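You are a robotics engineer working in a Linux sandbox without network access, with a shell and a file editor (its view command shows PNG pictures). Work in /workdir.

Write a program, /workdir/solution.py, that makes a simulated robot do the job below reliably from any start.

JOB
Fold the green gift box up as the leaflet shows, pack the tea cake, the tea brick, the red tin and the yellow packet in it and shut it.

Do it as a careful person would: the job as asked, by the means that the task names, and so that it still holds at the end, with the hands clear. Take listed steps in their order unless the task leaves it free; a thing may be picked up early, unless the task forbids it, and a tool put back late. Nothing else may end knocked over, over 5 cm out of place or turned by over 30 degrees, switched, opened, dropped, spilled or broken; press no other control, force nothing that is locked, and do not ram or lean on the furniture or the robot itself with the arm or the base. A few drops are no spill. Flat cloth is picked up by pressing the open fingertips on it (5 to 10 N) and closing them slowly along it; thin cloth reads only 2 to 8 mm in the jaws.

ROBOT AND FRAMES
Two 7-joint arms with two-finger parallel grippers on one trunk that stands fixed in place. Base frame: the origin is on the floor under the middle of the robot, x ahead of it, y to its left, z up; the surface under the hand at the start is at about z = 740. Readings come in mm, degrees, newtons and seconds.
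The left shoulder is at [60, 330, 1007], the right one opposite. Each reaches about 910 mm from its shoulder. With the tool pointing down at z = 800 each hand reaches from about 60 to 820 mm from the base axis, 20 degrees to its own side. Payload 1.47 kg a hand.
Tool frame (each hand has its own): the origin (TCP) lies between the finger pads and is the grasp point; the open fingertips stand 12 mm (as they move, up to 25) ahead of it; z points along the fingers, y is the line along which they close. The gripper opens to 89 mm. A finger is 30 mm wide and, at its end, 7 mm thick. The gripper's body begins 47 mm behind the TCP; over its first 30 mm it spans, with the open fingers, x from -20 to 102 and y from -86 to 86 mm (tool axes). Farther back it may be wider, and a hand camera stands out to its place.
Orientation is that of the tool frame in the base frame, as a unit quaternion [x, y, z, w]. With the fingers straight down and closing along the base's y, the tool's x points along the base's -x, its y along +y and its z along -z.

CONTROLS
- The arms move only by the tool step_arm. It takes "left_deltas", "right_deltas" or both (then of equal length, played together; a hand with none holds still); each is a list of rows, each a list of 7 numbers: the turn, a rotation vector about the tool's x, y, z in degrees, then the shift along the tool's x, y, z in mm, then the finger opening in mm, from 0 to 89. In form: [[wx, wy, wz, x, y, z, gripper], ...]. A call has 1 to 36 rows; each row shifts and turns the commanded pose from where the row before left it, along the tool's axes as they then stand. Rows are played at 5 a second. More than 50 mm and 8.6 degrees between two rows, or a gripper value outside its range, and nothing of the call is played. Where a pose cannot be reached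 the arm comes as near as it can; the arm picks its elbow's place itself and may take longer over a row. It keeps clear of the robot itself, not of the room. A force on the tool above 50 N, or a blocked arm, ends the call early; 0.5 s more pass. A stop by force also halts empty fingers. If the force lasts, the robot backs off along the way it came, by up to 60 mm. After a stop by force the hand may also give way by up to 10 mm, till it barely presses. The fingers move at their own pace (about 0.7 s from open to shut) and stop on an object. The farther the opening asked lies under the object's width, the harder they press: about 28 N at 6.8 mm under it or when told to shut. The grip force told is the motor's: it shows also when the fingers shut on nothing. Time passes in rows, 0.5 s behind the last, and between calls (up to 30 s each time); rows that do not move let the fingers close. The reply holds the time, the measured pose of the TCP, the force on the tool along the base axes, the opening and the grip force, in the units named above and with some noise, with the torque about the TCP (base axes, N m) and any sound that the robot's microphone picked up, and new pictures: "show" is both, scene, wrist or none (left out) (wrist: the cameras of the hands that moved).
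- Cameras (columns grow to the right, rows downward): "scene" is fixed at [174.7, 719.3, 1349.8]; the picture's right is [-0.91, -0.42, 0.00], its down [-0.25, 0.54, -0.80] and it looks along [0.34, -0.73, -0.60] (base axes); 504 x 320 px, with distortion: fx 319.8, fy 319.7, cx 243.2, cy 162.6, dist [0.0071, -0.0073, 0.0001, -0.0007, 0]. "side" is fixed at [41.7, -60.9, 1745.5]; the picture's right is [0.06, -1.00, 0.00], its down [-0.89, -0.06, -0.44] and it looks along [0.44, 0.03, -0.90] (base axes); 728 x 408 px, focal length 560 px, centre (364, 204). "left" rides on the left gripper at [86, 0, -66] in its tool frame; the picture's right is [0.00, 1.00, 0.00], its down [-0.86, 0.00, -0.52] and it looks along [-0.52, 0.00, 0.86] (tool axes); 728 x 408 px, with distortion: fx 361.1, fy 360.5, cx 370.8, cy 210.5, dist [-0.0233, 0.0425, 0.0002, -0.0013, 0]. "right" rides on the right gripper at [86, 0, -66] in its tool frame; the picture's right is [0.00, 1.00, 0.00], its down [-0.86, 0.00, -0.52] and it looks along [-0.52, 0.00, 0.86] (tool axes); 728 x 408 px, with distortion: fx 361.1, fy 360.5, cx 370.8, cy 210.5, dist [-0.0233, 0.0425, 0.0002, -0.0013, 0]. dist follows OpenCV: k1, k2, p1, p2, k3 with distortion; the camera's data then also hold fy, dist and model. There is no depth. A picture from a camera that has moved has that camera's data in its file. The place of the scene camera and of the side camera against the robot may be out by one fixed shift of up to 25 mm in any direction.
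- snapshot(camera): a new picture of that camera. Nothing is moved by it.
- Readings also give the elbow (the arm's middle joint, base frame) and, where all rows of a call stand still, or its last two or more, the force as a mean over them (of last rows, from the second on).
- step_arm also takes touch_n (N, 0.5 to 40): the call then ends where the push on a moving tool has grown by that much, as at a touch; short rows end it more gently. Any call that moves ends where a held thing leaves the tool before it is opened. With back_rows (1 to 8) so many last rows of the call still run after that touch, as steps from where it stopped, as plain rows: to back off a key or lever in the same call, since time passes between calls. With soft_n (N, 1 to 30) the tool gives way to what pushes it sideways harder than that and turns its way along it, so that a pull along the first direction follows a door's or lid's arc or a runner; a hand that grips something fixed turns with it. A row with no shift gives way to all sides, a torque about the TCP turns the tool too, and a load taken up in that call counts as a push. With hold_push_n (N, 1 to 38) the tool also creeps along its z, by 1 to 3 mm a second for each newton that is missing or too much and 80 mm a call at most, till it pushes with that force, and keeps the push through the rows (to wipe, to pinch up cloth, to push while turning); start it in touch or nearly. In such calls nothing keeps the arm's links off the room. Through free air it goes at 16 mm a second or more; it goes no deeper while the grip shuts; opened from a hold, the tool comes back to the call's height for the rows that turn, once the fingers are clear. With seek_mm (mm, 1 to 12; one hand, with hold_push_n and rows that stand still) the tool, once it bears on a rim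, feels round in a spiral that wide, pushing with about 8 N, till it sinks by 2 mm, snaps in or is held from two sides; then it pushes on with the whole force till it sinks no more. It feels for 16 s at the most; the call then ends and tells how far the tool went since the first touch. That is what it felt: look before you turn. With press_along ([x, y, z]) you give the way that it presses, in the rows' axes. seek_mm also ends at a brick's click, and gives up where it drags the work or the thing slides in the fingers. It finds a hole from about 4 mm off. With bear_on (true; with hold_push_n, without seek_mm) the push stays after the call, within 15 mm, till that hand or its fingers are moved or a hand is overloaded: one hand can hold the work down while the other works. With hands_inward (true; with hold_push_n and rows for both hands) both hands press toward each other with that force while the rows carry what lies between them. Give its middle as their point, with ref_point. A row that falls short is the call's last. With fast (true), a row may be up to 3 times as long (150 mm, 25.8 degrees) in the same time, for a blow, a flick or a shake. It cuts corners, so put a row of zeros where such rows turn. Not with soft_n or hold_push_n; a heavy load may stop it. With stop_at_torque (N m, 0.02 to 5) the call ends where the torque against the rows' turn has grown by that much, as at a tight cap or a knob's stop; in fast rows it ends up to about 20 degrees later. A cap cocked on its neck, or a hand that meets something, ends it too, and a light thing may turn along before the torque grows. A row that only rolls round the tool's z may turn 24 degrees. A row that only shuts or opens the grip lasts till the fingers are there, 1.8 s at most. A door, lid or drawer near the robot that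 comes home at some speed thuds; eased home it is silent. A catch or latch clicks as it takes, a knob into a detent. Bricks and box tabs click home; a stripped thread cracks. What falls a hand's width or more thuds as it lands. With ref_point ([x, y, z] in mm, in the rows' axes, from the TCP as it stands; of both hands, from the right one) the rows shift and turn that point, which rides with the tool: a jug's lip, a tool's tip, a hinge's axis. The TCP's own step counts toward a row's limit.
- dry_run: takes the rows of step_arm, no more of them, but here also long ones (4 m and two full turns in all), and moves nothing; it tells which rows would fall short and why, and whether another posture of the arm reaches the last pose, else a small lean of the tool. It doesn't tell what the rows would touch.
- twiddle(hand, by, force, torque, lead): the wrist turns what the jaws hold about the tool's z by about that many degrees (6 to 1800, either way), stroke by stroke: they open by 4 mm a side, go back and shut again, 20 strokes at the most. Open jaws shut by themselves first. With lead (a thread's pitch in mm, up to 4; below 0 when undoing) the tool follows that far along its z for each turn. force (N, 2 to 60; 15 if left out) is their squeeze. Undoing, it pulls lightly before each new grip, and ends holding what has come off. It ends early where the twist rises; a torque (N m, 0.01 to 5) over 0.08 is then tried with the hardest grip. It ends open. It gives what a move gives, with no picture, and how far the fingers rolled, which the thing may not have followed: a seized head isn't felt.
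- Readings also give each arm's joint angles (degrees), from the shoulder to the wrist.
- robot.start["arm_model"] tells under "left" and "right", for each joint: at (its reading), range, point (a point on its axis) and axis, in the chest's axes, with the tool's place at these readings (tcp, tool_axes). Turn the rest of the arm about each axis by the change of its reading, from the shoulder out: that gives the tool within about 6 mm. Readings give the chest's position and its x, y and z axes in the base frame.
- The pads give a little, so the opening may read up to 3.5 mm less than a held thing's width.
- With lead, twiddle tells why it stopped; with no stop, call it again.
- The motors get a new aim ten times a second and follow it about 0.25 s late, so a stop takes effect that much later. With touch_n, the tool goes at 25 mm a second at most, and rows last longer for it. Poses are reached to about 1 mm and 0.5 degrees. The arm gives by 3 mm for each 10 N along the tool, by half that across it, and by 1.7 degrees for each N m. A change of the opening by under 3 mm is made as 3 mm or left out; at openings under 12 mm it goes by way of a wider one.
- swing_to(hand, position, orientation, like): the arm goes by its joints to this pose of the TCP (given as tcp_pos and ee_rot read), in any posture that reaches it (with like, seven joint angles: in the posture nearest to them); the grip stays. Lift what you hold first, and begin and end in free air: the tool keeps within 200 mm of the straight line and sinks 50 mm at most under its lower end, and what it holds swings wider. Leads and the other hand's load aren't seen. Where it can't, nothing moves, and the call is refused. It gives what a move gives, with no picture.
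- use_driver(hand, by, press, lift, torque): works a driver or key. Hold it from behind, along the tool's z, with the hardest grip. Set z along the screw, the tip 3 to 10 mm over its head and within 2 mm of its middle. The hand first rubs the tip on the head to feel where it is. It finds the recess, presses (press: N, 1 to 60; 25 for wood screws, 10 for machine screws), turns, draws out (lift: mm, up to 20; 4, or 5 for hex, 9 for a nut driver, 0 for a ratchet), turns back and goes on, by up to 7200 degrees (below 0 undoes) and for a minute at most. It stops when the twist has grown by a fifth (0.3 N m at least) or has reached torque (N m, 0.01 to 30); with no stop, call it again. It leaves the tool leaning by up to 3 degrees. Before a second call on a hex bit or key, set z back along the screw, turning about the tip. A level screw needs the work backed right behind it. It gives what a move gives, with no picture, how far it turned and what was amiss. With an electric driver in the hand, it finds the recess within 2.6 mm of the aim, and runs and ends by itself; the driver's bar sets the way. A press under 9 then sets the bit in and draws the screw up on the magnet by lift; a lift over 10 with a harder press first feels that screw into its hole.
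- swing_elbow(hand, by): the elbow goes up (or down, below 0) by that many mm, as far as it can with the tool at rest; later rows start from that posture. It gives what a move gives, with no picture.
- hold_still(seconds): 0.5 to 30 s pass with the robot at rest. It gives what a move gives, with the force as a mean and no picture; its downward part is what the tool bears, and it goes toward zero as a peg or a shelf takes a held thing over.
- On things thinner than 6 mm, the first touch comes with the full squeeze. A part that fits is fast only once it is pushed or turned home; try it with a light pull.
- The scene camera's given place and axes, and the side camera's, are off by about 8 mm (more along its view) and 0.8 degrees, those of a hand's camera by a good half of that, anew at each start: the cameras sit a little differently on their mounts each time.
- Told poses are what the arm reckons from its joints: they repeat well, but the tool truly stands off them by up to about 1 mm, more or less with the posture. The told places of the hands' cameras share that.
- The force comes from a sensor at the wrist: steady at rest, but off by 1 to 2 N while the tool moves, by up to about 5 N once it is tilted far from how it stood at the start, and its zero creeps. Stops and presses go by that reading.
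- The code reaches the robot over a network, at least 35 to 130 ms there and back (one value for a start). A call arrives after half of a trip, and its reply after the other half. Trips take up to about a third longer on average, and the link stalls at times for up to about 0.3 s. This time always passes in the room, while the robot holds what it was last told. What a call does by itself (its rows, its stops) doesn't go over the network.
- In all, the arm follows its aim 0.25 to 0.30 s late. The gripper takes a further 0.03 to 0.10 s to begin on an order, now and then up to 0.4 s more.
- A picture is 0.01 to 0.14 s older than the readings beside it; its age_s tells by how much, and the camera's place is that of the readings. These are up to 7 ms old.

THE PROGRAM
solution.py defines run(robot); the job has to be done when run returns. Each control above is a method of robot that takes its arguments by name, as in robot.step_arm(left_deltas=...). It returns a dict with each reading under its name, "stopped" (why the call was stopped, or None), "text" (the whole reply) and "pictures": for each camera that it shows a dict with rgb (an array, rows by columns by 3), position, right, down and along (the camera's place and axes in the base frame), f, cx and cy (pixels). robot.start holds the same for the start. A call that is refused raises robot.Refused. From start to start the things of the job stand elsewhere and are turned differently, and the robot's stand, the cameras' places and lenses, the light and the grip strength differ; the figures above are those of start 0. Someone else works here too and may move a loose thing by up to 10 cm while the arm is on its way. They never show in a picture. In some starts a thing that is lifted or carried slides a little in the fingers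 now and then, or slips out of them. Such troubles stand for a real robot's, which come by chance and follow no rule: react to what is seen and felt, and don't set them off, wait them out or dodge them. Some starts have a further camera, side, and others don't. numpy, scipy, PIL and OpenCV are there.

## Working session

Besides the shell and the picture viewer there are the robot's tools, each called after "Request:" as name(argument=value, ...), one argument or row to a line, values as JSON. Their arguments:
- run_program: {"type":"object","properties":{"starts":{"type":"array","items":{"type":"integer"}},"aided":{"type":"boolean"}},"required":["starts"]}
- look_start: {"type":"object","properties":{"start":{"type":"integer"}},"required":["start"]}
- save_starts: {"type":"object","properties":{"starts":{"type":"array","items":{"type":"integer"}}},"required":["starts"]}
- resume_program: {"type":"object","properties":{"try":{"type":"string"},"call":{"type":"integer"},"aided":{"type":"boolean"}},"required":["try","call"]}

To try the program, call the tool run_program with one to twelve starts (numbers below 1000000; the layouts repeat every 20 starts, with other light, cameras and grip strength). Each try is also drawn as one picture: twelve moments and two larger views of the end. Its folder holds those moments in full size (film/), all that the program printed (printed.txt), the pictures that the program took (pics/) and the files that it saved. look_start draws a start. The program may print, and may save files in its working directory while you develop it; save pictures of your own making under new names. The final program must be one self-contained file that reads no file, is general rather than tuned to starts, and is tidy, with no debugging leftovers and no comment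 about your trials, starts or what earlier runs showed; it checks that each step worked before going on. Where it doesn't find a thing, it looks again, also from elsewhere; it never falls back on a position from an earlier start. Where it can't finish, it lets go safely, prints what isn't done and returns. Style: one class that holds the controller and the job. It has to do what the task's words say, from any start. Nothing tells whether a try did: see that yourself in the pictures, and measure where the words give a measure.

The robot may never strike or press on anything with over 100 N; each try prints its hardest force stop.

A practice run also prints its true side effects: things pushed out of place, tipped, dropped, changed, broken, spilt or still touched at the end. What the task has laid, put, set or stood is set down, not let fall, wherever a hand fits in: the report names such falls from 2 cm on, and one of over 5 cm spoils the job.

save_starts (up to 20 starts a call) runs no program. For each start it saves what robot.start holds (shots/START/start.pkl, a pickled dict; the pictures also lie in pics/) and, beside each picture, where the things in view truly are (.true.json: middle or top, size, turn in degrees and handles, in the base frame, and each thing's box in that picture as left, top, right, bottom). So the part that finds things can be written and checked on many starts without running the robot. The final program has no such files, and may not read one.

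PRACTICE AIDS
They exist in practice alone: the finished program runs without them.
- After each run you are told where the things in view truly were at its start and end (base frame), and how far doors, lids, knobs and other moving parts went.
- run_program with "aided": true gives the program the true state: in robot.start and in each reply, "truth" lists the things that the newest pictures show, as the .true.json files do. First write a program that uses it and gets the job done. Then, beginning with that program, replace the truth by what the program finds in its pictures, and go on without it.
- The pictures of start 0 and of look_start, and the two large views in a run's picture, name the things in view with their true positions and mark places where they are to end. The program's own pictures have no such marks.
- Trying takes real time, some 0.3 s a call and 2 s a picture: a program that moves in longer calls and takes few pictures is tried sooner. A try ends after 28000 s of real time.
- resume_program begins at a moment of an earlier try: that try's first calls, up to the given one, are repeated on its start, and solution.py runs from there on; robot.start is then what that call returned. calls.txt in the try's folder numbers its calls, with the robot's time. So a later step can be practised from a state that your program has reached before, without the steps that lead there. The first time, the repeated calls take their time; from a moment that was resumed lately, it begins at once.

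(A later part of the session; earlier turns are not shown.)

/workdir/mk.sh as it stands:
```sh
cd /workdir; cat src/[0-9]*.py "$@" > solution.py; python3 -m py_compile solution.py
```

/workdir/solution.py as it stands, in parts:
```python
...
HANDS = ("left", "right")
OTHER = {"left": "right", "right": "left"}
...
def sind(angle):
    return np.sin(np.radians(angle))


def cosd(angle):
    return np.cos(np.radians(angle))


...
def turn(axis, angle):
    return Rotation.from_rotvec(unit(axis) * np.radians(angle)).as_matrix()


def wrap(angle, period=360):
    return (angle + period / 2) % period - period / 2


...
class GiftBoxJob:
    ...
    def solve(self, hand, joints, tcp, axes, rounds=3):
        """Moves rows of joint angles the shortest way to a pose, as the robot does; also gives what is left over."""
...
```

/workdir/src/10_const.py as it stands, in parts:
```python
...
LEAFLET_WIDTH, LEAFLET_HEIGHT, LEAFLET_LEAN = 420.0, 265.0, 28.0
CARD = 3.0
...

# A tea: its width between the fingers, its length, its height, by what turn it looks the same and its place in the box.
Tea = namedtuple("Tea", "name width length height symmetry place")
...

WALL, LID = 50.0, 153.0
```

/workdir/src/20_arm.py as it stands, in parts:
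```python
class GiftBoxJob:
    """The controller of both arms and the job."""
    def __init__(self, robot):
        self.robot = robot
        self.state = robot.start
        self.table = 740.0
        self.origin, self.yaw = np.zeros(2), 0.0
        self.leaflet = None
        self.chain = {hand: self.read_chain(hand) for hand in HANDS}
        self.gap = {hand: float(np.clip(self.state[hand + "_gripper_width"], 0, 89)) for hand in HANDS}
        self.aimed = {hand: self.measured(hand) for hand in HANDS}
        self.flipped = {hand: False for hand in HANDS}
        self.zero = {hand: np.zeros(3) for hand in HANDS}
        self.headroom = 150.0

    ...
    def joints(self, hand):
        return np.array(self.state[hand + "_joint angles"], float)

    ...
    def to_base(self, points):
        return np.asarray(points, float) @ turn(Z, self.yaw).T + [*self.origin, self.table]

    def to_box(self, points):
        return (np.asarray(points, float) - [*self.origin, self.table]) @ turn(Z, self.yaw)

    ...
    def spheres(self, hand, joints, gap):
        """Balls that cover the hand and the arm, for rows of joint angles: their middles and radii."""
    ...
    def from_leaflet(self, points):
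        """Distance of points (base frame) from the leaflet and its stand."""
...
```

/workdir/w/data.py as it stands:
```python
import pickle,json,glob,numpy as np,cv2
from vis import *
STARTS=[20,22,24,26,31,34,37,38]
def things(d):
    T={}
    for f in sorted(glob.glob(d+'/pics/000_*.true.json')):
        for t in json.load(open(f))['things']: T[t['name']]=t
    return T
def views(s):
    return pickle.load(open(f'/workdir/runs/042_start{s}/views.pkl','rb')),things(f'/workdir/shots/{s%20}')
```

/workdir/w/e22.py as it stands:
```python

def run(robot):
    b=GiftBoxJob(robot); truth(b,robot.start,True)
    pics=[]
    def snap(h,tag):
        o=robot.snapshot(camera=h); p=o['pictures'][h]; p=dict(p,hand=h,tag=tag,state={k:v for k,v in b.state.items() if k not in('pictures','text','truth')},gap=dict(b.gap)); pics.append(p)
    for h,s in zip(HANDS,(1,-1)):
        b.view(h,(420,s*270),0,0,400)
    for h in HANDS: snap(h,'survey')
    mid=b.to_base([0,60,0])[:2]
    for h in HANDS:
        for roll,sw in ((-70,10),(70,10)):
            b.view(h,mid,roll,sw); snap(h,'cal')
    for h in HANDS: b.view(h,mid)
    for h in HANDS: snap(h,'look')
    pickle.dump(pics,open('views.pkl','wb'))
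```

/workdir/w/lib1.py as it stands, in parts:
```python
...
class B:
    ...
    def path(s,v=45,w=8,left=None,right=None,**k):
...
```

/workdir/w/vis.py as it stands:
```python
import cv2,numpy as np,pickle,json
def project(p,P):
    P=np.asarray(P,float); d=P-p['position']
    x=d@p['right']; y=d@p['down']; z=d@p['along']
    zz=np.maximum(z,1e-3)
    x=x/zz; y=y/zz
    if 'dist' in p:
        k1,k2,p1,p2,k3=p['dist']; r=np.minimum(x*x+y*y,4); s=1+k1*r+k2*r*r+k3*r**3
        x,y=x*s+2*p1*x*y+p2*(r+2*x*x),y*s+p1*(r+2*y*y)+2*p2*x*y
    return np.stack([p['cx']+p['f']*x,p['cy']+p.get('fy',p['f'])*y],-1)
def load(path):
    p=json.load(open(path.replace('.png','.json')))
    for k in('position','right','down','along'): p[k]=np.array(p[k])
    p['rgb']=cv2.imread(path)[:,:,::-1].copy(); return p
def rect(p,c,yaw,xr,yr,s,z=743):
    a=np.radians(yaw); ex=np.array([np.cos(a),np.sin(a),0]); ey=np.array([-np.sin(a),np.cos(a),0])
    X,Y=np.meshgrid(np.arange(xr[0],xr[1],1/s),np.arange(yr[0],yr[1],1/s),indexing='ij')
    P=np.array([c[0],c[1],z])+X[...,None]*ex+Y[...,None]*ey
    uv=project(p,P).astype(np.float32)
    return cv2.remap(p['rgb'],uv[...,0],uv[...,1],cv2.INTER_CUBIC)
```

View /workdir/w/a.png

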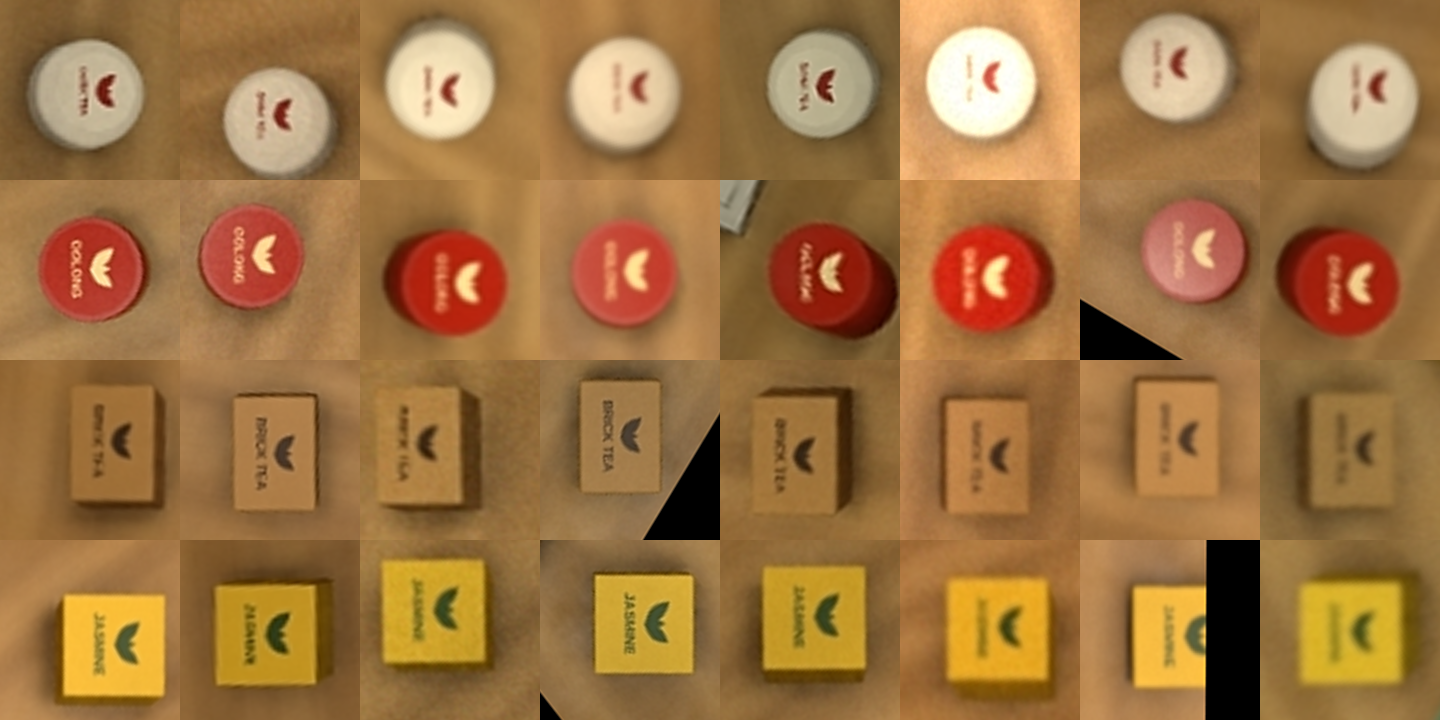

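```bash
cd /workdir && cat > src/12_model.py <<'E'

def mirrored(half):
    """The outline of a panel that is symmetric in x, from its right half."""
    return half + [(-x, y) for x, y in half[::-1]]


# The blank, lying flat. A panel's crease runs from the last corner of its outline to the first, anticlockwise.
Panel = namedtuple("Panel", "parent outline")
PANELS = {"floor": Panel(None, mirrored([(86.5, -81.6), (86.5, 81.6)])),
          "front": Panel("floor", mirrored([(-88, -81.6), (-88, -128.7)])),
          "top": Panel("front", mirrored([(-86, -128.7), (-85, -135.4)])),
          "inner": Panel("top", mirrored([(-85, -135.4), (-82, -181.5), (-66, -181.5), (-64, -184.5), (-32, -184.5), (-30, -181.5)])),
          "back": Panel("floor", mirrored([(87, 81.6), (87, 128.5)])),
          "lid": Panel("back", mirrored([(82, 128.5), (82, 281.5)])),
          "tuck": Panel("lid", mirrored([(80, 281.5), (68, 321)]))}
for name, parent, outline in (
        ("side", "floor", [(86.5, -78.2), (134, -78.2), (134, 78.2), (86.5, 78.2)]),
        ("front ear", "side", [(90, -78.2), (90, -138), (125, -138), (134, -120), (134, -78.2)]),
        ("back ear", "side", [(134, 78.2), (134, 114), (125, 132), (90, 132), (90, 78.2)]),
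        ("wing", "lid", [(82, 135), (96, 139), (108, 148), (117, 162), (121, 177), (121, 261), (82, 277)])):
    PANELS["right " + name] = Panel("right side" if parent == "side" else parent, outline)
    PANELS["left " + name] = Panel("left side" if parent == "side" else parent, [(-x, y) for x, y in outline[::-1]])
E
cat > w/v1.py <<'E'
import sys; sys.path.insert(0,'/workdir')
from solution import *
from data import *
WOOD=np.array([160,115,62.])
def ramp(v,a,b): return np.clip((v-a)/(b-a),0,1)
def prep(p,wood):
    K=np.array([[p['f'],0,p['cx']],[0,p.get('fy',p['f']),p['cy']],[0,0,1]])
    rgb=cv2.undistort(p['rgb'],K,np.array(p.get('dist',[0]*5),float)).astype(np.float32)*(WOOD/wood).astype(np.float32)
    R,G,B=rgb.transpose(2,0,1)
    green=ramp((G-R)/(G+R+10),-0.115,0.10)
    valid=cv2.erode((rgb.max(2)>45).astype(np.uint8),np.ones((7,7)),borderValue=0)
    return dict(K=K,rgb=rgb,green=green,valid=valid.astype(np.float32),pos=np.array(p['position']),axes=np.column_stack([p['right'],p['down'],p['along']]),hand=p['hand'])
def woodof(p):
    rgb=p['rgb'].reshape(-1,3).astype(float); return np.median(rgb[(rgb[:,0]>1.16*rgb[:,1])&(rgb.sum(1)>120)],axis=0)
def draw(img,K,pts,val,s):
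    if pts[:,2].min()<20: return
    uv=(pts[:,:2]/pts[:,2:]*[K[0,0],K[1,1]]+K[:2,2]+.5)*s-.5
    cv2.fillPoly(img,[np.round(uv*16).astype(np.int32)],val,shift=4)
def render(v,box,mount,s=3):
    pos=v['pos']+v['axes']@mount[:3]; axes=v['axes']@Rotation.from_rotvec(mount[3:],degrees=True).as_matrix()
    img=np.zeros((408*s,728*s),np.uint8); Rb=turn(Z,box[2])
    for p in PANELS.values():
        P=np.c_[p.outline,np.full(len(p.outline),3)]@Rb.T+[box[0],box[1],box[3]]
        draw(img,v['K'],(P-pos)@axes,255,s)
    return cv2.resize(img,(728,408),interpolation=cv2.INTER_AREA).astype(np.float32)/255
def fit(V,x0,sig,prior,steps,blurs=(6,3,1.2)):
    x=x0.copy()
    def mount(x,v): return x[4:10] if v['hand']=='left' else x[10:16]
    for b in blurs:
        for it in range(3):
            H=np.diag(1/sig**2); g=(x-prior)/sig**2; tot=0
            for v in V:
                f=lambda x: cv2.GaussianBlur((render(v,x[:4],mount(x,v))-v['green'])*v['valid'],(0,0),b).ravel()
                r=f(x); idx=[0,1,2,3]+list(range(4,10) if v['hand']=='left' else range(10,16))
                J=np.array([(f(x+np.eye(16)[i]*steps[i])-f(x-np.eye(16)[i]*steps[i]))/(2*steps[i]) for i in idx])
                w=b/1.0
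                H[np.ix_(idx,idx)]+=w*J@J.T; g[idx]+=w*J@r; tot+=r@r
            x=x-np.linalg.solve(H,g)
    return x,np.sqrt(np.diag(np.linalg.inv(H))),tot
if __name__=='__main__':
    np.set_printoptions(precision=2,suppress=True,linewidth=220); res={}
    for s in STARTS:
        P,T=views(s); T=things(f'/workdir/shots/{s%20}'); wood={p['hand']:woodof(p) for p in P[:2]}
        V=[prep(p,wood[p['hand']]) for p in P]; t=T['green gift box']
        x0=np.r_[t['centre'][:2],t['yaw'],740,np.zeros(12)]
        sig=np.r_[100,100,100,0.3,[4,4,6,.5,.5,.5]*2]; steps=np.r_[.6,.6,.2,.6,[.6,.6,1,.1,.1,.15]*2]
        t0=time.time(); x,sd,tot=fit(V,x0,sig,x0,steps); res[s]=x
        print(s,x-x0,round(tot),round(time.time()-t0)); 
    print(sd); pickle.dump(res,open('cal.pkl','wb'))
E
sh mk.sh w/e22.py; cd w; python3 v1.py
```

```text
20 [ 0.02 -0.06 -0.17 -1.88 -5.2  -2.62  0.63 -0.07  0.65  0.23  3.14  4.97  8.11 -0.33 -0.05 -0.51] 99906 24
22 [-0.84  0.28  0.29 -1.54 -1.13  7.38 -3.81 -0.53 -0.25 -0.21  0.43  1.62 -2.83  0.44 -0.38 -0.24] 83899 25
24 [ 0.21 -0.   -0.37 -1.67  1.    0.08  3.78  0.21  0.51 -0.46  1.87 -8.33  1.72  0.42 -0.21  0.23] 103778 24
26 [-0.22 -0.4   0.32 -2.42 -0.2   0.58  7.65  0.16  0.32 -0.03  3.89 -1.9  -8.62  0.36 -0.16 -0.11] 85935 23
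31 [ 0.6  -0.43 -0.07 -1.1  -2.14  3.87 -7.07  0.04  0.28  0.06  2.67 -2.06  7.71  0.22 -0.04 -0.16] 94758 19
34 [-0.62 -0.9  -0.04 -1.35 -4.68 -8.52  8.15 -0.78  0.03  0.26  0.96  4.57 -2.87  0.45  0.1   0.38] 89989 12
37 [ -0.2   -0.99  -0.36  -2.21   2.    -7.4  -11.74   0.54  -0.08   0.24   0.27   3.94   3.    -0.04  -0.46  -0.14] 96711 18
38 [ 0.4  -0.74  0.53 -1.7   7.72 -0.59  2.8   0.09 -0.13 -0.43  5.29 -4.02 -6.21 -0.36 -0.57  0.42] 72203 18
[0.05 0.07 0.02 0.13 0.22 0.22 0.16 0.03 0.02 0.02 0.21 0.22 0.15 0.02 0.02 0.02]
```

```bash
cd /workdir/w && cat > v2.py <<'E'
from v1 import *
res=pickle.load(open('cal.pkl','rb'))
S=3; xs=np.arange(-150,150,1/S); ys=np.arange(-200,335,1/S); GY,GX=np.meshgrid(ys,xs)
acc=0;accg=0;W=0
for s in STARTS:
    P,T=views(s); wood={p['hand']:woodof(p) for p in P[:2]}; x=res[s]
    for p in P[2:]:
        v=prep(p,wood[p['hand']]); m=x[4:10] if v['hand']=='left' else x[10:16]
        pos=v['pos']+v['axes']@m[:3]; axes=v['axes']@Rotation.from_rotvec(m[3:],degrees=True).as_matrix()
        Q=(np.stack([GX,GY,GX*0+3],-1)@turn(Z,x[2]).T+[x[0],x[1],x[3]]-pos)@axes
        uv=(Q[...,:2]/Q[...,2:]*[v['K'][0,0],v['K'][1,1]]+v['K'][:2,2]).astype(np.float32)
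        f=lambda a: cv2.remap(a,uv[...,0],uv[...,1],cv2.INTER_CUBIC)
        w=np.clip(f(v['valid']),0,1)*(400/Q[...,2])**6
        acc=acc+f(v['rgb'])*w[...,None]; accg=accg+f(v['green'])*w; W=W+w
im=np.clip(acc/W[...,None]*1.3,0,255).astype(np.uint8)[:,:,::-1].copy(); g=accg/W
pickle.dump((xs,ys,g),open('avg.pkl','wb'))
for p in PANELS.values():
    o=np.array(p.outline,float); cv2.polylines(im,[np.round(np.c_[(o[:,1]+200)*S,(o[:,0]+150)*S]*16).astype(np.int32)],True,(0,0,255),1,cv2.LINE_AA,4) if o[:,0].max()>0 and 0 else 0
cv2.imwrite('a.png',im)
c=max(cv2.findContours((g>.5).astype(np.uint8),cv2.RETR_EXTERNAL,cv2.CHAIN_APPROX_NONE)[0],key=len)
a=cv2.approxPolyDP(c,1.6,True)[:,0]; print([(round(xs[j],1),round(ys[i],1)) for i,j in a])
v=prep(P[6],wood['left']); r=render(v,x[:4],x[4:10]); cv2.imwrite('b.png',np.vstack([v['green'],0.5+.5*(r-v['green'])*v['valid']])*255)
E
python3 v2.py | sed 's/np.float64//g; s/(\([-0-9.]*\))/\1/g'
```

```text
[(-80.0, -182.0), (-67.0, -182.3), (-62.3, -185.3), (-34.0, -185.0), (-28.7, -182.0), (29.0, -182.0), (33.3, -185.0), (62.3, -185.0), (67.0, -182.0), (79.7, -182.0), (81.3, -180.3), (84.7, -132.0), (89.3, -129.7), (90.7, -132.0), (90.7, -137.3), (92.3, -139.3), (121.3, -139.3), (122.7, -138.7), (132.0, -120.3), (132.7, -115.7), (132.3, -83.7), (134.3, -77.7), (134.3, 74.3), (132.3, 80.7), (132.3, 111.7), (123.7, 130.0), (122.0, 131.7), (120.3, 132.3), (92.0, 132.0), (90.7, 130.0), (90.3, 126.3), (90.7, 88.0), (90.3, 81.7), (89.0, 80.3), (87.3, 82.7), (87.3, 126.3), (83.3, 132.3), (83.7, 134.0), (85.3, 135.7), (91.0, 137.0), (98.3, 142.0), (104.7, 148.7), (113.0, 160.7), (121.7, 178.0), (121.7, 259.3), (118.3, 262.0), (89.3, 273.3), (84.3, 276.0), (83.0, 282.0), (78.0, 284.0), (76.7, 286.0), (66.3, 320.3), (64.3, 321.7), (-65.3, 321.3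), (-66.7, 319.7), (-77.0, 285.0), (-78.3, 283.7), (-82.7, 282.0), (-83.7, 276.3), (-86.0, 274.7), (-119.3, 261.7), (-121.3, 260.0), (-121.3, 178.3), (-114.3, 163.7), (-105.7, 150.3), (-96.7, 141.0), (-90.3, 137.0), (-85.0, 135.7), (-83.3, 133.7), (-83.3, 131.7), (-87.3, 126.7), (-87.3, 83.7), (-88.7, 81.0), (-89.7, 81.3), (-90.3, 83.3), (-90.7, 130.0), (-92.0, 132.0), (-94.3, 132.7), (-121.7, 132.0), (-123.7, 130.0), (-132.3, 111.3), (-132.3, 80.3), (-134.0, 76.3), (-134.3, -77.7), (-132.3, -82.7), (-132.7, -116.7), (-131.3, -122.3), (-124.0, -137.0), (-121.7, -139.3), (-92.7, -139.3), (-91.0, -138.0), (-90.7, -132.3), (-89.3, -130.3), (-84.7, -132.7), (-82.0, -177.3), (-81.3, -181.0)][ WARN:0@32.663] global loadsave.cpp:1063 imwrite_ Unsupported depth image for selected encoder is fallbacked to CV_8U.
```

View /workdir/w/a.png

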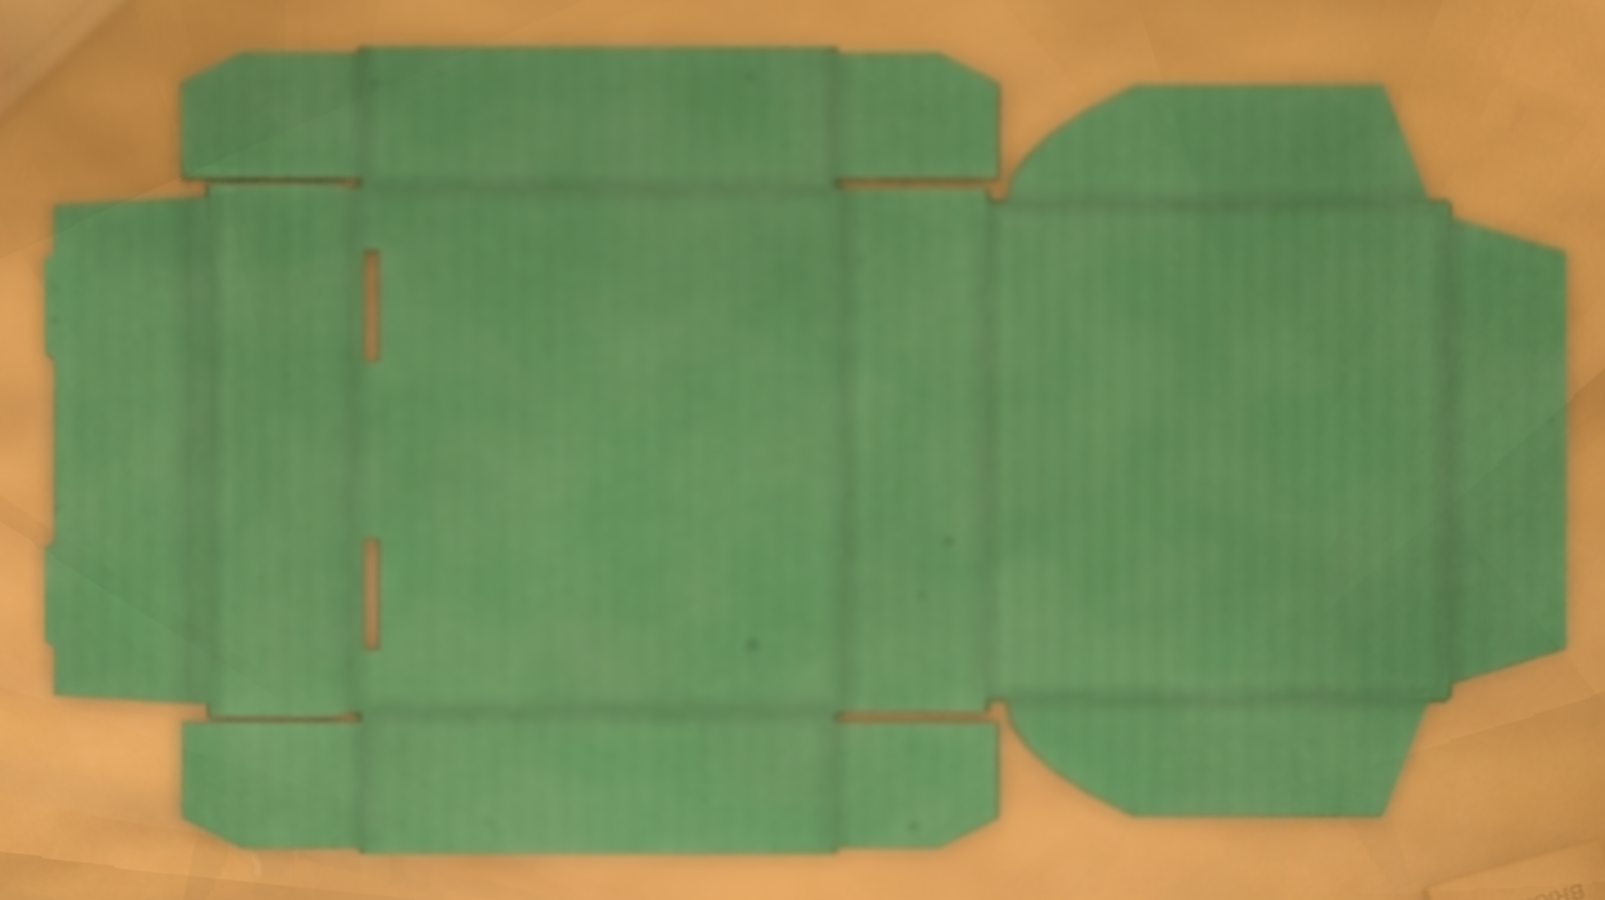

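```bash
cd /workdir && cat > src/12_model.py <<'E'

def mirrored(half):
    """The outline of a panel that is symmetric in x, from its right half."""
    return half + [(-x, y) for x, y in half[::-1]]


def both_sides(name, parent, outline):
    return {"right " + name: (parent.format("right"), outline),
            "left " + name: (parent.format("left"), [(-x, y) for x, y in outline[::-1]])}


# The flat blank: each panel's parent and outline. Its crease runs from the first corner to the last, the panel to the right.
PANELS = {"floor": (None, mirrored([(86.5, -81.6), (86.5, 81.6)])),
          "front": ("floor", mirrored([(-89, -81.6), (-89, -128.7)])),
          "top": ("front", mirrored([(-85, -128.7), (-84.5, -135.4)])),
          "inner": ("top", mirrored([(-84.5, -135.4), (-81.5, -182), (-66, -182), (-63, -185), (-33, -185), (-30, -182)])),
          "back": ("floor", mirrored([(87.3, 81.6), (87.3, 128.5)])),
          "lid": ("back", mirrored([(83, 128.5), (83, 281.5)])),
          "tuck": ("lid", mirrored([(78, 281.5), (66, 321.5)])),
          **both_sides("side", "floor", [(86.5, -78.2), (134.2, -78.2), (134.2, 78.2), (86.5, 78.2)]),
          **both_sides("front ear", "{} side", [(90.5, -78.2), (90.5, -139.3), (122.3, -139.3), (132.4, -120), (132.4, -78.2)]),
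          **both_sides("back ear", "{} side", [(132.4, 78.2), (132.4, 112), (122.5, 132.3), (90.5, 132.3), (90.5, 78.2)]),
          **both_sides("wing", "lid", [(82, 135.3), (91, 137), (105, 149), (113.5, 161.5), (121.5, 178), (121.5, 260.7), (82, 276)])}
WOOD = np.array([160, 115, 62])  # Pictures are balanced so that the table has this colour.

# A hand camera's picture, free of distortion: its colours, where they are not hidden, and the camera's lens, place and axes.
Sight = namedtuple("Sight", "hand rgb clear lens place axes")
# Where a pattern matches best (base frame), and how well on a scale up to 1.
Match = namedtuple("Match", "score spot heading")


def ramp(value, low, high):
    return np.clip((value - low) / (high - low), 0, 1)


def shares(rgb):
    return np.moveaxis(rgb / (rgb.sum(axis=-1, keepdims=True) + 10), -1, 0)


def greenness(rgb):
    red, green, _ = shares(rgb)
    return ramp(green - red, -0.095, 0.08)


def redness(rgb):
    red, green, blue = shares(rgb)
    return ramp(red - 2 * green + blue, 0, 0.08)


def yellowness(rgb):
    _, green, blue = shares(rgb)
    return ramp(green - blue, 0.18, 0.22) * (1 - greenness(rgb))


def whiteness(rgb):
    return ramp(shares(rgb)[2], 0.22, 0.25) * ramp(greenness(rgb), 0.9, 0.6) * (1 - redness(rgb)) * ramp(rgb[..., 1], 70, 100)


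def ink(rgb):
    """Dark marks on a ground of the table's colour."""
    ground = cv2.morphologyEx(rgb, cv2.MORPH_CLOSE, np.ones((11, 11)))
    plain = ramp(np.abs(shares(ground) - shares(WOOD)[:, None, None]).max(axis=0), 0.055, 0.035)
    return ramp(1 - rgb[..., 0] / (ground[..., 0] + 1), 0.06, 0.35) * cv2.erode(plain, np.ones((5, 5)))


def spans(x, y, length, width, grown=0.0):
    return (np.abs(x) < length / 2 + grown) & (np.abs(y) < width / 2 + grown)


# Patterns tell, at places in a thing's own frame, where a colour should be and where it should not.

def blank_pattern(x, y):
    inside = spans(x, y + 3, 268, 272) | spans(x, y - 218, 242, 100) | spans(x, y - 50, 166, 466) | spans(x, y - 300, 144, 42)
    return inside, spans(x, y - 68, 268, 506, 25) & ~inside


def leaflet_pattern(x, y):
    """The white margin along the leaflet's foot; x points to its back."""
    inside = spans(x - 10, y, 20, LEAFLET_WIDTH)
    return inside, spans(x + 5, y, 50, LEAFLET_WIDTH + 120) & ~inside


def disc_pattern(diameter):
    return lambda x, y: (np.hypot(x, y) < diameter / 2, np.abs(np.hypot(x, y) - diameter / 2 - 6) < 6)


def packet_pattern(x, y):
    return spans(x, y, 50, 50), spans(x, y, 50, 50, 10) & ~spans(x, y, 50, 50)


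def brick_pattern(x, y):
    """The brick has the table's colour: what shows are its emblem, its lettering and its shaded rim."""
    marks = (np.hypot(x / 8, (y - 4) / 4.5) < 1) | spans(x, y + 9.5, 36, 5) | (spans(x, y, 58, 42, 1.5) & ~spans(x, y, 58, 42))
    return marks, spans(x, y, 58, 42) & ~marks


# A tea: its size (the width goes between the fingers), by what turn it is the same, its place in the box and its looks.
Tea = namedtuple("Tea", "name width length height symmetry place colour pattern")
TEAS = [Tea("tea cake", 56, 56, 20, 0, (-36, -27), whiteness, disc_pattern(56)),
        Tea("tea brick", 42, 58, 19, 180, (38, -26), ink, brick_pattern),
        Tea("red tin", 53, 53, 21, 0, (36, 36), redness, disc_pattern(53)),
        Tea("yellow packet", 50, 50, 21, 90, (-37, 36), yellowness, packet_pattern)]
E
python3 - <<'E'
import re
s=open('/workdir/src/10_const.py').read()
i=s.index('# A tea:'); j=s.index('WALL, LID')
open('/workdir/src/10_const.py','w').write(s[:i]+s[j:])
s=open('/workdir/src/20_arm.py').read()
s=s.replace("""        self.leaflet = None
""","""        self.folds = {name: 0.0 for name in PANELS if name != "floor"}
        self.leaflet, self.teas = None, {}
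        self.tints, self.mounts = {}, {hand: np.zeros(6) for hand in HANDS}
""")
open('/workdir/src/20_arm.py','w').write(s)
E
cat > src/24_vision.py <<'E'

    # ---- pictures

    def sight(self, hand):
        """Takes a picture with a hand's camera."""
        picture = self.robot.snapshot(camera=hand)["pictures"][hand]
        lens = np.array([[picture["f"], 0, picture["cx"]], [0, picture.get("fy", picture["f"]), picture["cy"]], [0, 0, 1]])
        rgb = cv2.undistort(np.ascontiguousarray(picture["rgb"]), lens, np.array(picture.get("dist", [0] * 5), float)).astype(np.float32)
        if hand not in self.tints:
            lit = rgb[rgb.sum(axis=2) > 120]
            by_warmth = lit[np.argsort(lit[:, 0] / (lit[:, 1] + 1))]
            self.tints[hand] = (WOOD / np.median(by_warmth[len(lit) * 5 // 10:len(lit) * 9 // 10], axis=0)).astype(np.float32)
        rgb *= self.tints[hand]
        clear = cv2.erode((rgb.max(axis=2) > 45).astype(np.float32), np.ones((7, 7)), borderValue=0)
        sight = Sight(hand, rgb, clear, lens, np.array(picture["position"], float),
                      np.column_stack([picture["right"], picture["down"], picture["along"]]))
        middles, radii = self.spheres(OTHER[hand], self.joints(OTHER[hand])[None], self.gap[OTHER[hand]])
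        for point, radius in zip(self.in_camera(sight, middles[0]), radii):
            if point[2] > radius:
                cv2.circle(clear, np.round(self.pixels(sight, point)).astype(int).tolist(), int(1.2 * radius * lens[0, 0] / point[2]), 0, -1)
        return sight

    def in_camera(self, sight, points, mount=None):
        """Points of the base frame in a camera's frame; a mount is the camera's shift and turn from its told place."""
        mount = self.mounts[sight.hand] if mount is None else mount
        return ((points - sight.place) @ sight.axes - mount[:3]) @ Rotation.from_rotvec(mount[3:], degrees=True).as_matrix()

    @staticmethod
    def pixels(sight, points):
        return points[..., :2] / np.maximum(points[..., 2:], 1) * np.diag(sight.lens)[:2] + sight.lens[:2, 2]

    def search(self, sights, colour, pattern, size, height, headings, middle=(600, 0), extent=(450, 700), grain=2.0):
        """Looks for a pattern of a colour and a size, at a height over the table and within so far of a spot."""
        xs, ys = (np.arange(at - far, at + far, grain) for at, far in zip(middle, extent))
        plane = np.stack(np.broadcast_arrays(xs[:, None], ys, self.table + height), axis=-1)
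        amount, weight = 0, 1e-3
        for sight in sights:
            points = self.in_camera(sight, plane)
            where = self.pixels(sight, points).astype(np.float32)
            worth = cv2.remap(sight.clear, where, None, cv2.INTER_LINEAR) * (400 / np.maximum(points[..., 2], 100)) ** 4
            amount, weight = amount + worth * colour(cv2.remap(sight.rgb, where, None, cv2.INTER_LINEAR)), weight + worth
        amount, best = (amount / weight).astype(np.float32), Match(-1, None, 0)
        across = grain * np.arange(-int(size / grain), int(size / grain) + 1)
        for heading in headings:
            inside, outside = pattern(across[:, None] * cosd(heading) + across * sind(heading), across * cosd(heading) - across[:, None] * sind(heading))
            scores = cv2.filter2D(amount, -1, (inside / inside.sum() - outside / outside.sum()).astype(np.float32), borderType=cv2.BORDER_CONSTANT)
            i, j = np.unravel_index(scores.argmax(), scores.shape)
            if scores[i, j] > best.score:
                best = Match(float(scores[i, j]), np.array([xs[i], ys[j]]), float(heading))
        return best

    @staticmethod
    def faces(folds):
        """Each panel's corners on its inner and its outer face (box frame), with the creases at these angles."""
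        frames, faces = {"floor": (np.eye(3), np.zeros(3))}, []
        for name, (parent, outline) in PANELS.items():
            corners = np.c_[outline, np.full(len(outline), CARD / 2)]
            if parent:
                (axes, shift), bent = frames[parent], turn(corners[0] - corners[-1], folds[name])
                frames[name] = axes @ bent, shift + axes @ (corners[0] - bent @ corners[0])
            axes, shift = frames[name]
            faces.append(corners @ axes.T + shift + np.array([1, -1])[:, None, None] * CARD / 2 * axes[:, 2])
        return sorted(faces, key=lambda pair: pair[..., 2].mean())

    def drawn(self, sight, shrink, values):
        """How green each pixel of a shrunk picture would be; the card's cut edges are not green."""
        faces = self.faces(values)
        mount = np.array([values.get(i, known) for i, known in enumerate(self.mounts[sight.hand])])
        points = np.vstack([pair.reshape(-1, 3) for pair in faces]) @ turn(Z, values["yaw"]).T + [values["x"], values["y"], self.table]
        points = self.in_camera(sight, points, mount)
        pixels = np.round(16 * np.clip((self.pixels(sight, points) + 0.5) * 3 / shrink - 0.5, -1e5, 1e5)).astype(np.int32)
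        size = np.array(sight.clear.shape) // shrink
        image, first = np.zeros(3 * size, np.uint8), 0
        for pair in faces:
            inner, outer = slice(first, first + len(pair[0])), slice(first + len(pair[0]), first + 2 * len(pair[0]))
            first = outer.stop
            near, far = (inner, outer) if (points[outer][0] - points[inner][0]) @ points[inner][0] > 0 else (outer, inner)
            if pair[..., 2].max() > 2 * CARD:
                cv2.fillPoly(image, [pixels[far]], 0, shift=4)
            cv2.fillPoly(image, [pixels[near]], 255, shift=4)
        return cv2.resize(image, size[::-1].tolist(), interpolation=cv2.INTER_AREA).astype(np.float32) / 255

    def comparer(self, sights, shrink):
        """A function that tells, pixel by pixel, how the box as some values describe it differs from the shrunk pictures."""
        def shrunk(image):
            rows, columns = np.array(image.shape) // shrink
            return cv2.resize(image[:rows * shrink, :columns * shrink], (int(columns), int(rows)), interpolation=cv2.INTER_AREA)

        seen = [(shrunk(greenness(sight.rgb) * sight.clear), shrunk(sight.clear)) for sight in sights]
        return lambda values: np.concatenate([cv2.GaussianBlur(self.drawn(sight, shrink, values) * clear - green, (0, 0), 1).ravel()
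                                              for sight, (green, clear) in zip(sights, seen)])

    def belief(self):
        return {"x": self.origin[0], "y": self.origin[1], "yaw": self.yaw, **self.folds}

    def believe(self, values):
        self.origin, self.yaw = np.array([values["x"], values["y"]]), values["yaw"]
        self.folds = {name: values[name] for name in self.folds}

    def fitted(self, sights, values, doubts, shrinks):
        """Adjusts the values that are in doubt (by so much each) till the box looks as in the pictures."""
        names, doubt = list(doubts), np.array(list(doubts.values()), float)
        nudge = np.array([{"x": 0.6, "y": 0.6, "yaw": 0.2, 0: 0.6, 1: 0.6, 2: 1, 3: 0.1, 4: 0.1, 5: 0.15}.get(name, 1.2) for name in names])
        first = numbers = np.array([values[name] for name in names], float)
        for shrink in shrinks:
            compare = self.comparer(sights, shrink)

            def misses(numbers):
                return compare({**values, **dict(zip(names, numbers))})

            for _ in range(3 if shrink < 8 else 8):
                slopes = np.array([(misses(numbers + step) - misses(numbers - step)) / (2 * step.sum()) for step in np.diag(nudge * shrink)])
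                change = np.linalg.solve(slopes @ slopes.T * shrink + np.diag(doubt ** -2),
                                         slopes @ misses(numbers) * shrink + (numbers - first) / doubt ** 2)
                numbers = numbers - change
                if np.abs(change / nudge).max() < 0.4 * shrink:
                    break
        return {**values, **dict(zip(names, numbers))}

    def misfit(self, sights, values):
        """The share of the box's picture, and of a margin round it, that is not as the values have it."""
        near = np.concatenate([cv2.dilate(self.drawn(sight, 2, values), np.ones((9, 9))).ravel() for sight in sights])
        return (self.comparer(sights, 2)(values) ** 2 * near).sum() / (near.sum() + 1)
E
cat > w/v3.py <<'E'
import sys; sys.path.insert(0,'/workdir')
from solution import *
from data import *
np.set_printoptions(precision=1,suppress=True,linewidth=220)
class R:
    def __init__(s,st): s.start=pickle.load(open(f'/workdir/shots/{st%20}/start.pkl','rb'))
    def snapshot(s,camera): return {'pictures':{camera:s.p}}
def sights(b,P):
    out=[]
    for p in P: b.robot.p=p; b.state=p['state']; b.gap=p['gap']; out.append(b.sight(p['hand']))
    return out
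if __name__=='__main__':
  res={}
  for s in STARTS:
    P,T=views(s); b=GiftBoxJob(R(s)); V=sights(b,P); t=T['green gift box']; t0=time.time()
    m=b.search(V[:2],greenness,blank_pattern,380,3,range(0,360,5),grain=5)
    c=[]
    for flip in (0,180):
        spot=m.spot+(flip>0)*136*(turn(Z,m.heading)@Y)[:2]
        v=b.fitted(V[:2],{**b.belief(),'x':spot[0],'y':spot[1],'yaw':m.heading+flip},{'x':99,'y':99,'yaw':20},(8,4)); c.append((b.misfit(V[:2],v),v))
    print(s,'blank %.2f'%m.score,m.spot-t['centre'][:2],wrap(m.heading-t['yaw']),'%.3f %.3f'%(c[0][0],c[1][0]),'%.1fs'%(time.time()-t0),end=' ')
    b.believe(min(c,key=lambda e:e[0])[1])
    for h in HANDS:
        W=[v for v in V if v.hand==h]
        v=b.fitted(W,{**b.belief(),**dict.fromkeys(range(6),0)},{'x':99,'y':99,'yaw':20,0:5,1:5,2:7,3:.5,4:.5,5:.5},(8,4,2,1))
        b.mounts[h]=np.array([v[i] for i in range(6)]); print(h[0],np.array([v['x'],v['y'],v['yaw']-t['yaw']])-[*t['centre'][:2],0],b.mounts[h][:3],end=' ')
    b.believe(b.fitted(V[-2:],b.belief(),{'x':99,'y':99,'yaw':20},(8,4,2,1))); print('misfit %.3f'%b.misfit(V[-2:],b.belief()),'%.1fs'%(time.time()-t0))
    res[s]=(b.mounts,b.belief()); t0=time.time()
    m=b.search(V,whiteness,leaflet_pattern,290,3,range(-40,41,2),(750,0),(400,600),4); print('   leaflet %.2f'%m.score,m.spot,m.heading,end=' ')
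    for tea in TEAS:
        t=T[tea.name]; m=b.search(V,tea.colour,tea.pattern,52,tea.height,range(0,2*tea.symmetry,12) or [0])
        print('|',tea.name[-4:],'%.2f'%m.score,m.spot-t['centre'][:2],round(wrap(m.heading-t['yaw'],tea.symmetry)) if tea.symmetry else '',end='')
    print(' %.1fs'%(time.time()-t0))
  pickle.dump(res,open('cal2.pkl','wb'))
E
sh mk.sh w/e22.py; cd w; python3 v3.py
```

```text
20 blank 0.87 [2. 1.] -3.0 0.016 0.064 1.9s l [  0.7  -0.2 359.7] [-4.6 -1.1 -0.3] r [  0.2  -0.2 359.8] [3.7 5.1 7.2] misfit 0.001 13.6s
   leaflet 0.87 [654 124] -12.0 | cake 0.79 [-2. -1.] | rick 0.36 [-1. -3.] 1|  tin 0.69 [0. 2.] | cket 0.59 [ 0. -3.] -3 5.6s
22 blank 0.85 [-10.   2.] 1.0 0.041 0.068 1.5s l [ -1.1   0.4 360.2] [ 0.3  9.2 -3.9] r [ -0.4   0.2 360.3] [ 0.4  0.6 -3.8] misfit 0.001 9.8s
   leaflet 0.91 [710  64] -8.0 | cake 0.81 [-2. -2.] | rick 0.36 [-2.  0.] 2|  tin 0.79 [0. 2.] | cket 0.59 [ 3. -4.] 0 5.6s
24 blank 0.81 [ 5. -4.] 3.0 0.035 0.057 1.5s l [  0.6  -0.2 359.6] [-0.  -1.1  2.5] r [ -0.5   0.1 359.7] [ 0.4 -7.6  0.9] misfit 0.002 6.7s
   leaflet 0.89 [842  24] 6.0 | cake 0.76 [-4. -5.] | rick 0.33 [-1. -3.] 5|  tin 0.71 [-1.  2.] | cket 0.72 [-2. -2.] 0 5.5s
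26 blank 0.84 [ 6. -1.] 0.0 0.009 0.047 1.8s l [  0.6   0.2 360.3] [0.6 1.3 6. ] r [ -0.2  -1.  360.2] [  2.7  -3.3 -10.3] misfit 0.002 13.4s
   leaflet 0.92 [666  92] -4.0 | cake 0.84 [-3. -1.] | rick 0.41 [-1. -3.] -1|  tin 0.75 [-1.  1.] | cket 0.64 [ 1. -1.] -4 7.9s
31 blank 0.83 [5. 5.] -2.0 0.016 0.046 1.9s l [  1.   -0.6 359.8] [-2.2  4.5 -7.7] r [  0.1  -0.3 360. ] [ 1.4 -1.6  7.5] misfit 0.001 11.6s
   leaflet 0.91 [822  40] 8.0 | cake 0.78 [-2. -4.] | rick 0.37 [0. 0.] 3|  tin 0.68 [3. 3.] | cket 0.61 [ 0. -3.] 1 7.1s
34 blank 0.87 [-2. -2.] 3.0 0.004 0.056 2.2s l [-0.6 -0.7 -0.1] [-4.5 -5.1  7.4] r [-0.5 -1.   0. ] [ 2.   1.9 -3.9] misfit 0.001 11.6s
   leaflet 0.90 [698  52] 4.0 | cake 0.85 [-2. -2.] | rick 0.35 [ 2. -1.] -5|  tin 0.63 [0. 2.] | cket 0.52 [ 1. -6.] 5 7.0s
37 blank 0.86 [13. -2.] -2.0 0.050 0.075 2.4s l [ 0.2 -0.7 -0.4] [  1.9  -7.2 -13.1] r [-0.1 -1.1 -0.4] [-1.7  1.6  1.5] misfit 0.001 16.3s
   leaflet 0.87 [678 204] -10.0 | cake 0.83 [-2. -3.] | rick 0.39 [-2. -1.] 1|  tin 0.78 [0. 0.] | cket 0.68 [ 0. -2.] 6 9.6s
38 blank 0.88 [ 0. -4.] -1.0 0.007 0.057 2.7s l [  0.2  -0.7 360.5] [ 6.7 -2.5  1.1] r [  0.6  -0.7 360.6] [ 4.7 -1.4 -6.7] misfit 0.002 19.4s
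   leaflet 0.89 [ 766 -148] 4.0 | cake 0.85 [-3. -1.] | rick 0.33 [ 5. -4.] 1|  tin 0.64 [1. 1.] | cket 0.56 [ 4. -6.] 1 9.0s
```

```bash
cd /workdir && python3 - <<'E'
s=open('src/12_model.py').read()
s=s.replace('(-81.5, -182), (-66, -182), (-63, -185), (-33, -185), (-30, -182)','(-81.5, -181.5), (-66, -181.5), (-63, -184.5), (-33, -184.5), (-30, -181.5)')
s=s.replace('(66, 321.5)','(66, 322)').replace('(90.5, -139.3), (122.3, -139.3), (132.4, -120)','(90.5, -138.8), (122.3, -138.8), (132.4, -119.5)')
s=s.replace('(132.4, 112), (122.5, 132.3), (90.5, 132.3)','(132.4, 112.5), (122.5, 132.8), (90.5, 132.8)')
s=s.replace('(82, 135.3), (91, 137), (105, 149), (113.5, 161.5), (121.5, 178), (121.5, 260.7), (82, 276)','(82, 135.8), (91, 137.5), (105, 149.5), (113.5, 162), (121.5, 178.5), (121.5, 261.2), (82, 276.5)')
open('src/12_model.py','w').write(s)
E
sh mk.sh w/e22.py; cd w; cat > v4.py <<'E'
from v3 import *
L={}
for s in range(20):
    b=GiftBoxJob(R(s)); S=b.robot.start; V=[]
    for c,h in (('side','left'),('left','left'),('right','right')):
        b.tints={}; b.robot.p=S['pictures'][c]; v=b.sight(h)
        if c=='side': v.clear[:]=1
        V.append(v)
    m=b.search(V,whiteness,leaflet_pattern,290,3,range(-40,41,2),(750,0),(400,600),4); L[s]=(m.spot,m.heading)
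    T=things(f'/workdir/shots/{s}'); t=T['green gift box']; b.origin,b.yaw=np.array(t['centre'][:2]),t['yaw']; b.leaflet=L[s]
    pts=b.to_base(np.vstack([np.c_[o,np.zeros(len(o))] for _,o in PANELS.values()]))
    d={}
    for tea in TEAS:
        q=b.to_box(T[tea.name]['centre'])[:2]; d[tea.name[-4:]]=(q.round().tolist(),round(min(-cv2.pointPolygonTest(np.float32(o),q.tolist(),True) for _,o in PANELS.values())))
    print(s,'%.2f'%m.score,m.spot,m.heading,'gap %.0f'%b.from_leaflet(pts).min(),{k:v for k,v in d.items() if v[1]<110})
pickle.dump(L,open('leaflets.pkl','wb'))
E
python3 v4.py
```

```text
0 0.68 [654 116] -12.0 gap 33 {'cake': ([-122.0, -243.0], 74)}
1 0.87 [822 104] -6.0 gap 103 {'cake': ([-98.0, -282.0], 102), 'rick': ([-209.0, 199.0], 87), 'cket': ([-192.0, 296.0], 78)}
2 0.76 [710  60] -8.0 gap 80 {' tin': ([-188.0, 311.0], 83), 'cket': ([191.0, -122.0], 59)}
3 0.74 [678  84] 8.0 gap 75 {'rick': ([-139.0, 317.0], 59), ' tin': ([84.0, -289.0], 107)}
4 0.78 [842  16] 6.0 gap 27 {'rick': ([154.0, 360.0], 96), ' tin': ([-52.0, -240.0], 56), 'cket': ([208.0, 196.0], 86)}
5 0.87 [714 -24] -6.0 gap 13 {'cake': ([-110.0, -231.0], 57), 'rick': ([-30.0, 384.0], 62)}
6 0.75 [654  92] -6.0 gap 88 {'rick': ([157.0, 306.0], 57), ' tin': ([-70.0, -254.0], 70)}
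7 0.80 [750  88] -4.0 gap 72 {'cake': ([99.0, -288.0], 108), 'rick': ([-218.0, 287.0], 100), ' tin': ([-19.0, -260.0], 77), 'cket': ([141.0, 324.0], 65)}
8 0.84 [782  16] -4.0 gap 12 {'cake': ([-133.0, -263.0], 96), 'cket': ([214.0, 60.0], 80)}
9 0.87 [730 104] 8.0 gap 67 {' tin': ([39.0, -276.0], 92), 'cket': ([-111.0, 412.0], 100)}
10 0.82 [710 128] -14.0 gap 34 {'rick': ([-149.0, 361.0], 92), ' tin': ([-8.0, -289.0], 108), 'cket': ([52.0, 383.0], 61)}
11 0.93 [826  48] 8.0 gap 47 {' tin': ([-119.0, -219.0], 53)}
12 0.91 [702 -16] 8.0 gap 11 {'cake': ([16.0, -284.0], 101), 'cket': ([204.0, 261.0], 83)}
13 0.87 [570 116] -6.0 gap 47 {'rick': ([-79.0, 381.0], 60), 'cket': ([75.0, 409.0], 88)}
14 0.88 [698  52] 4.0 gap 30 {'rick': ([-186.0, 286.0], 69), ' tin': ([115.0, -277.0], 101)}
15 0.86 [798 -32] 0.0 gap 73 {'rick': ([-9.0, 427.0], 105)}
16 0.84 [766 104] 2.0 gap 21 {'rick': ([194.0, 298.0], 81)}
17 0.80 [678 188] -10.0 gap 80 {'cake': ([39.0, -285.0], 101), 'rick': ([-61.0, 373.0], 51)}
18 0.93 [ 770 -152] 4.0 gap 64 {'rick': ([96.0, 361.0], 49), 'cket': ([-5.0, 375.0], 53)}
19 0.77 [646 -56] 10.0 gap 17 {'cket': ([57.0, -283.0], 99)}
```

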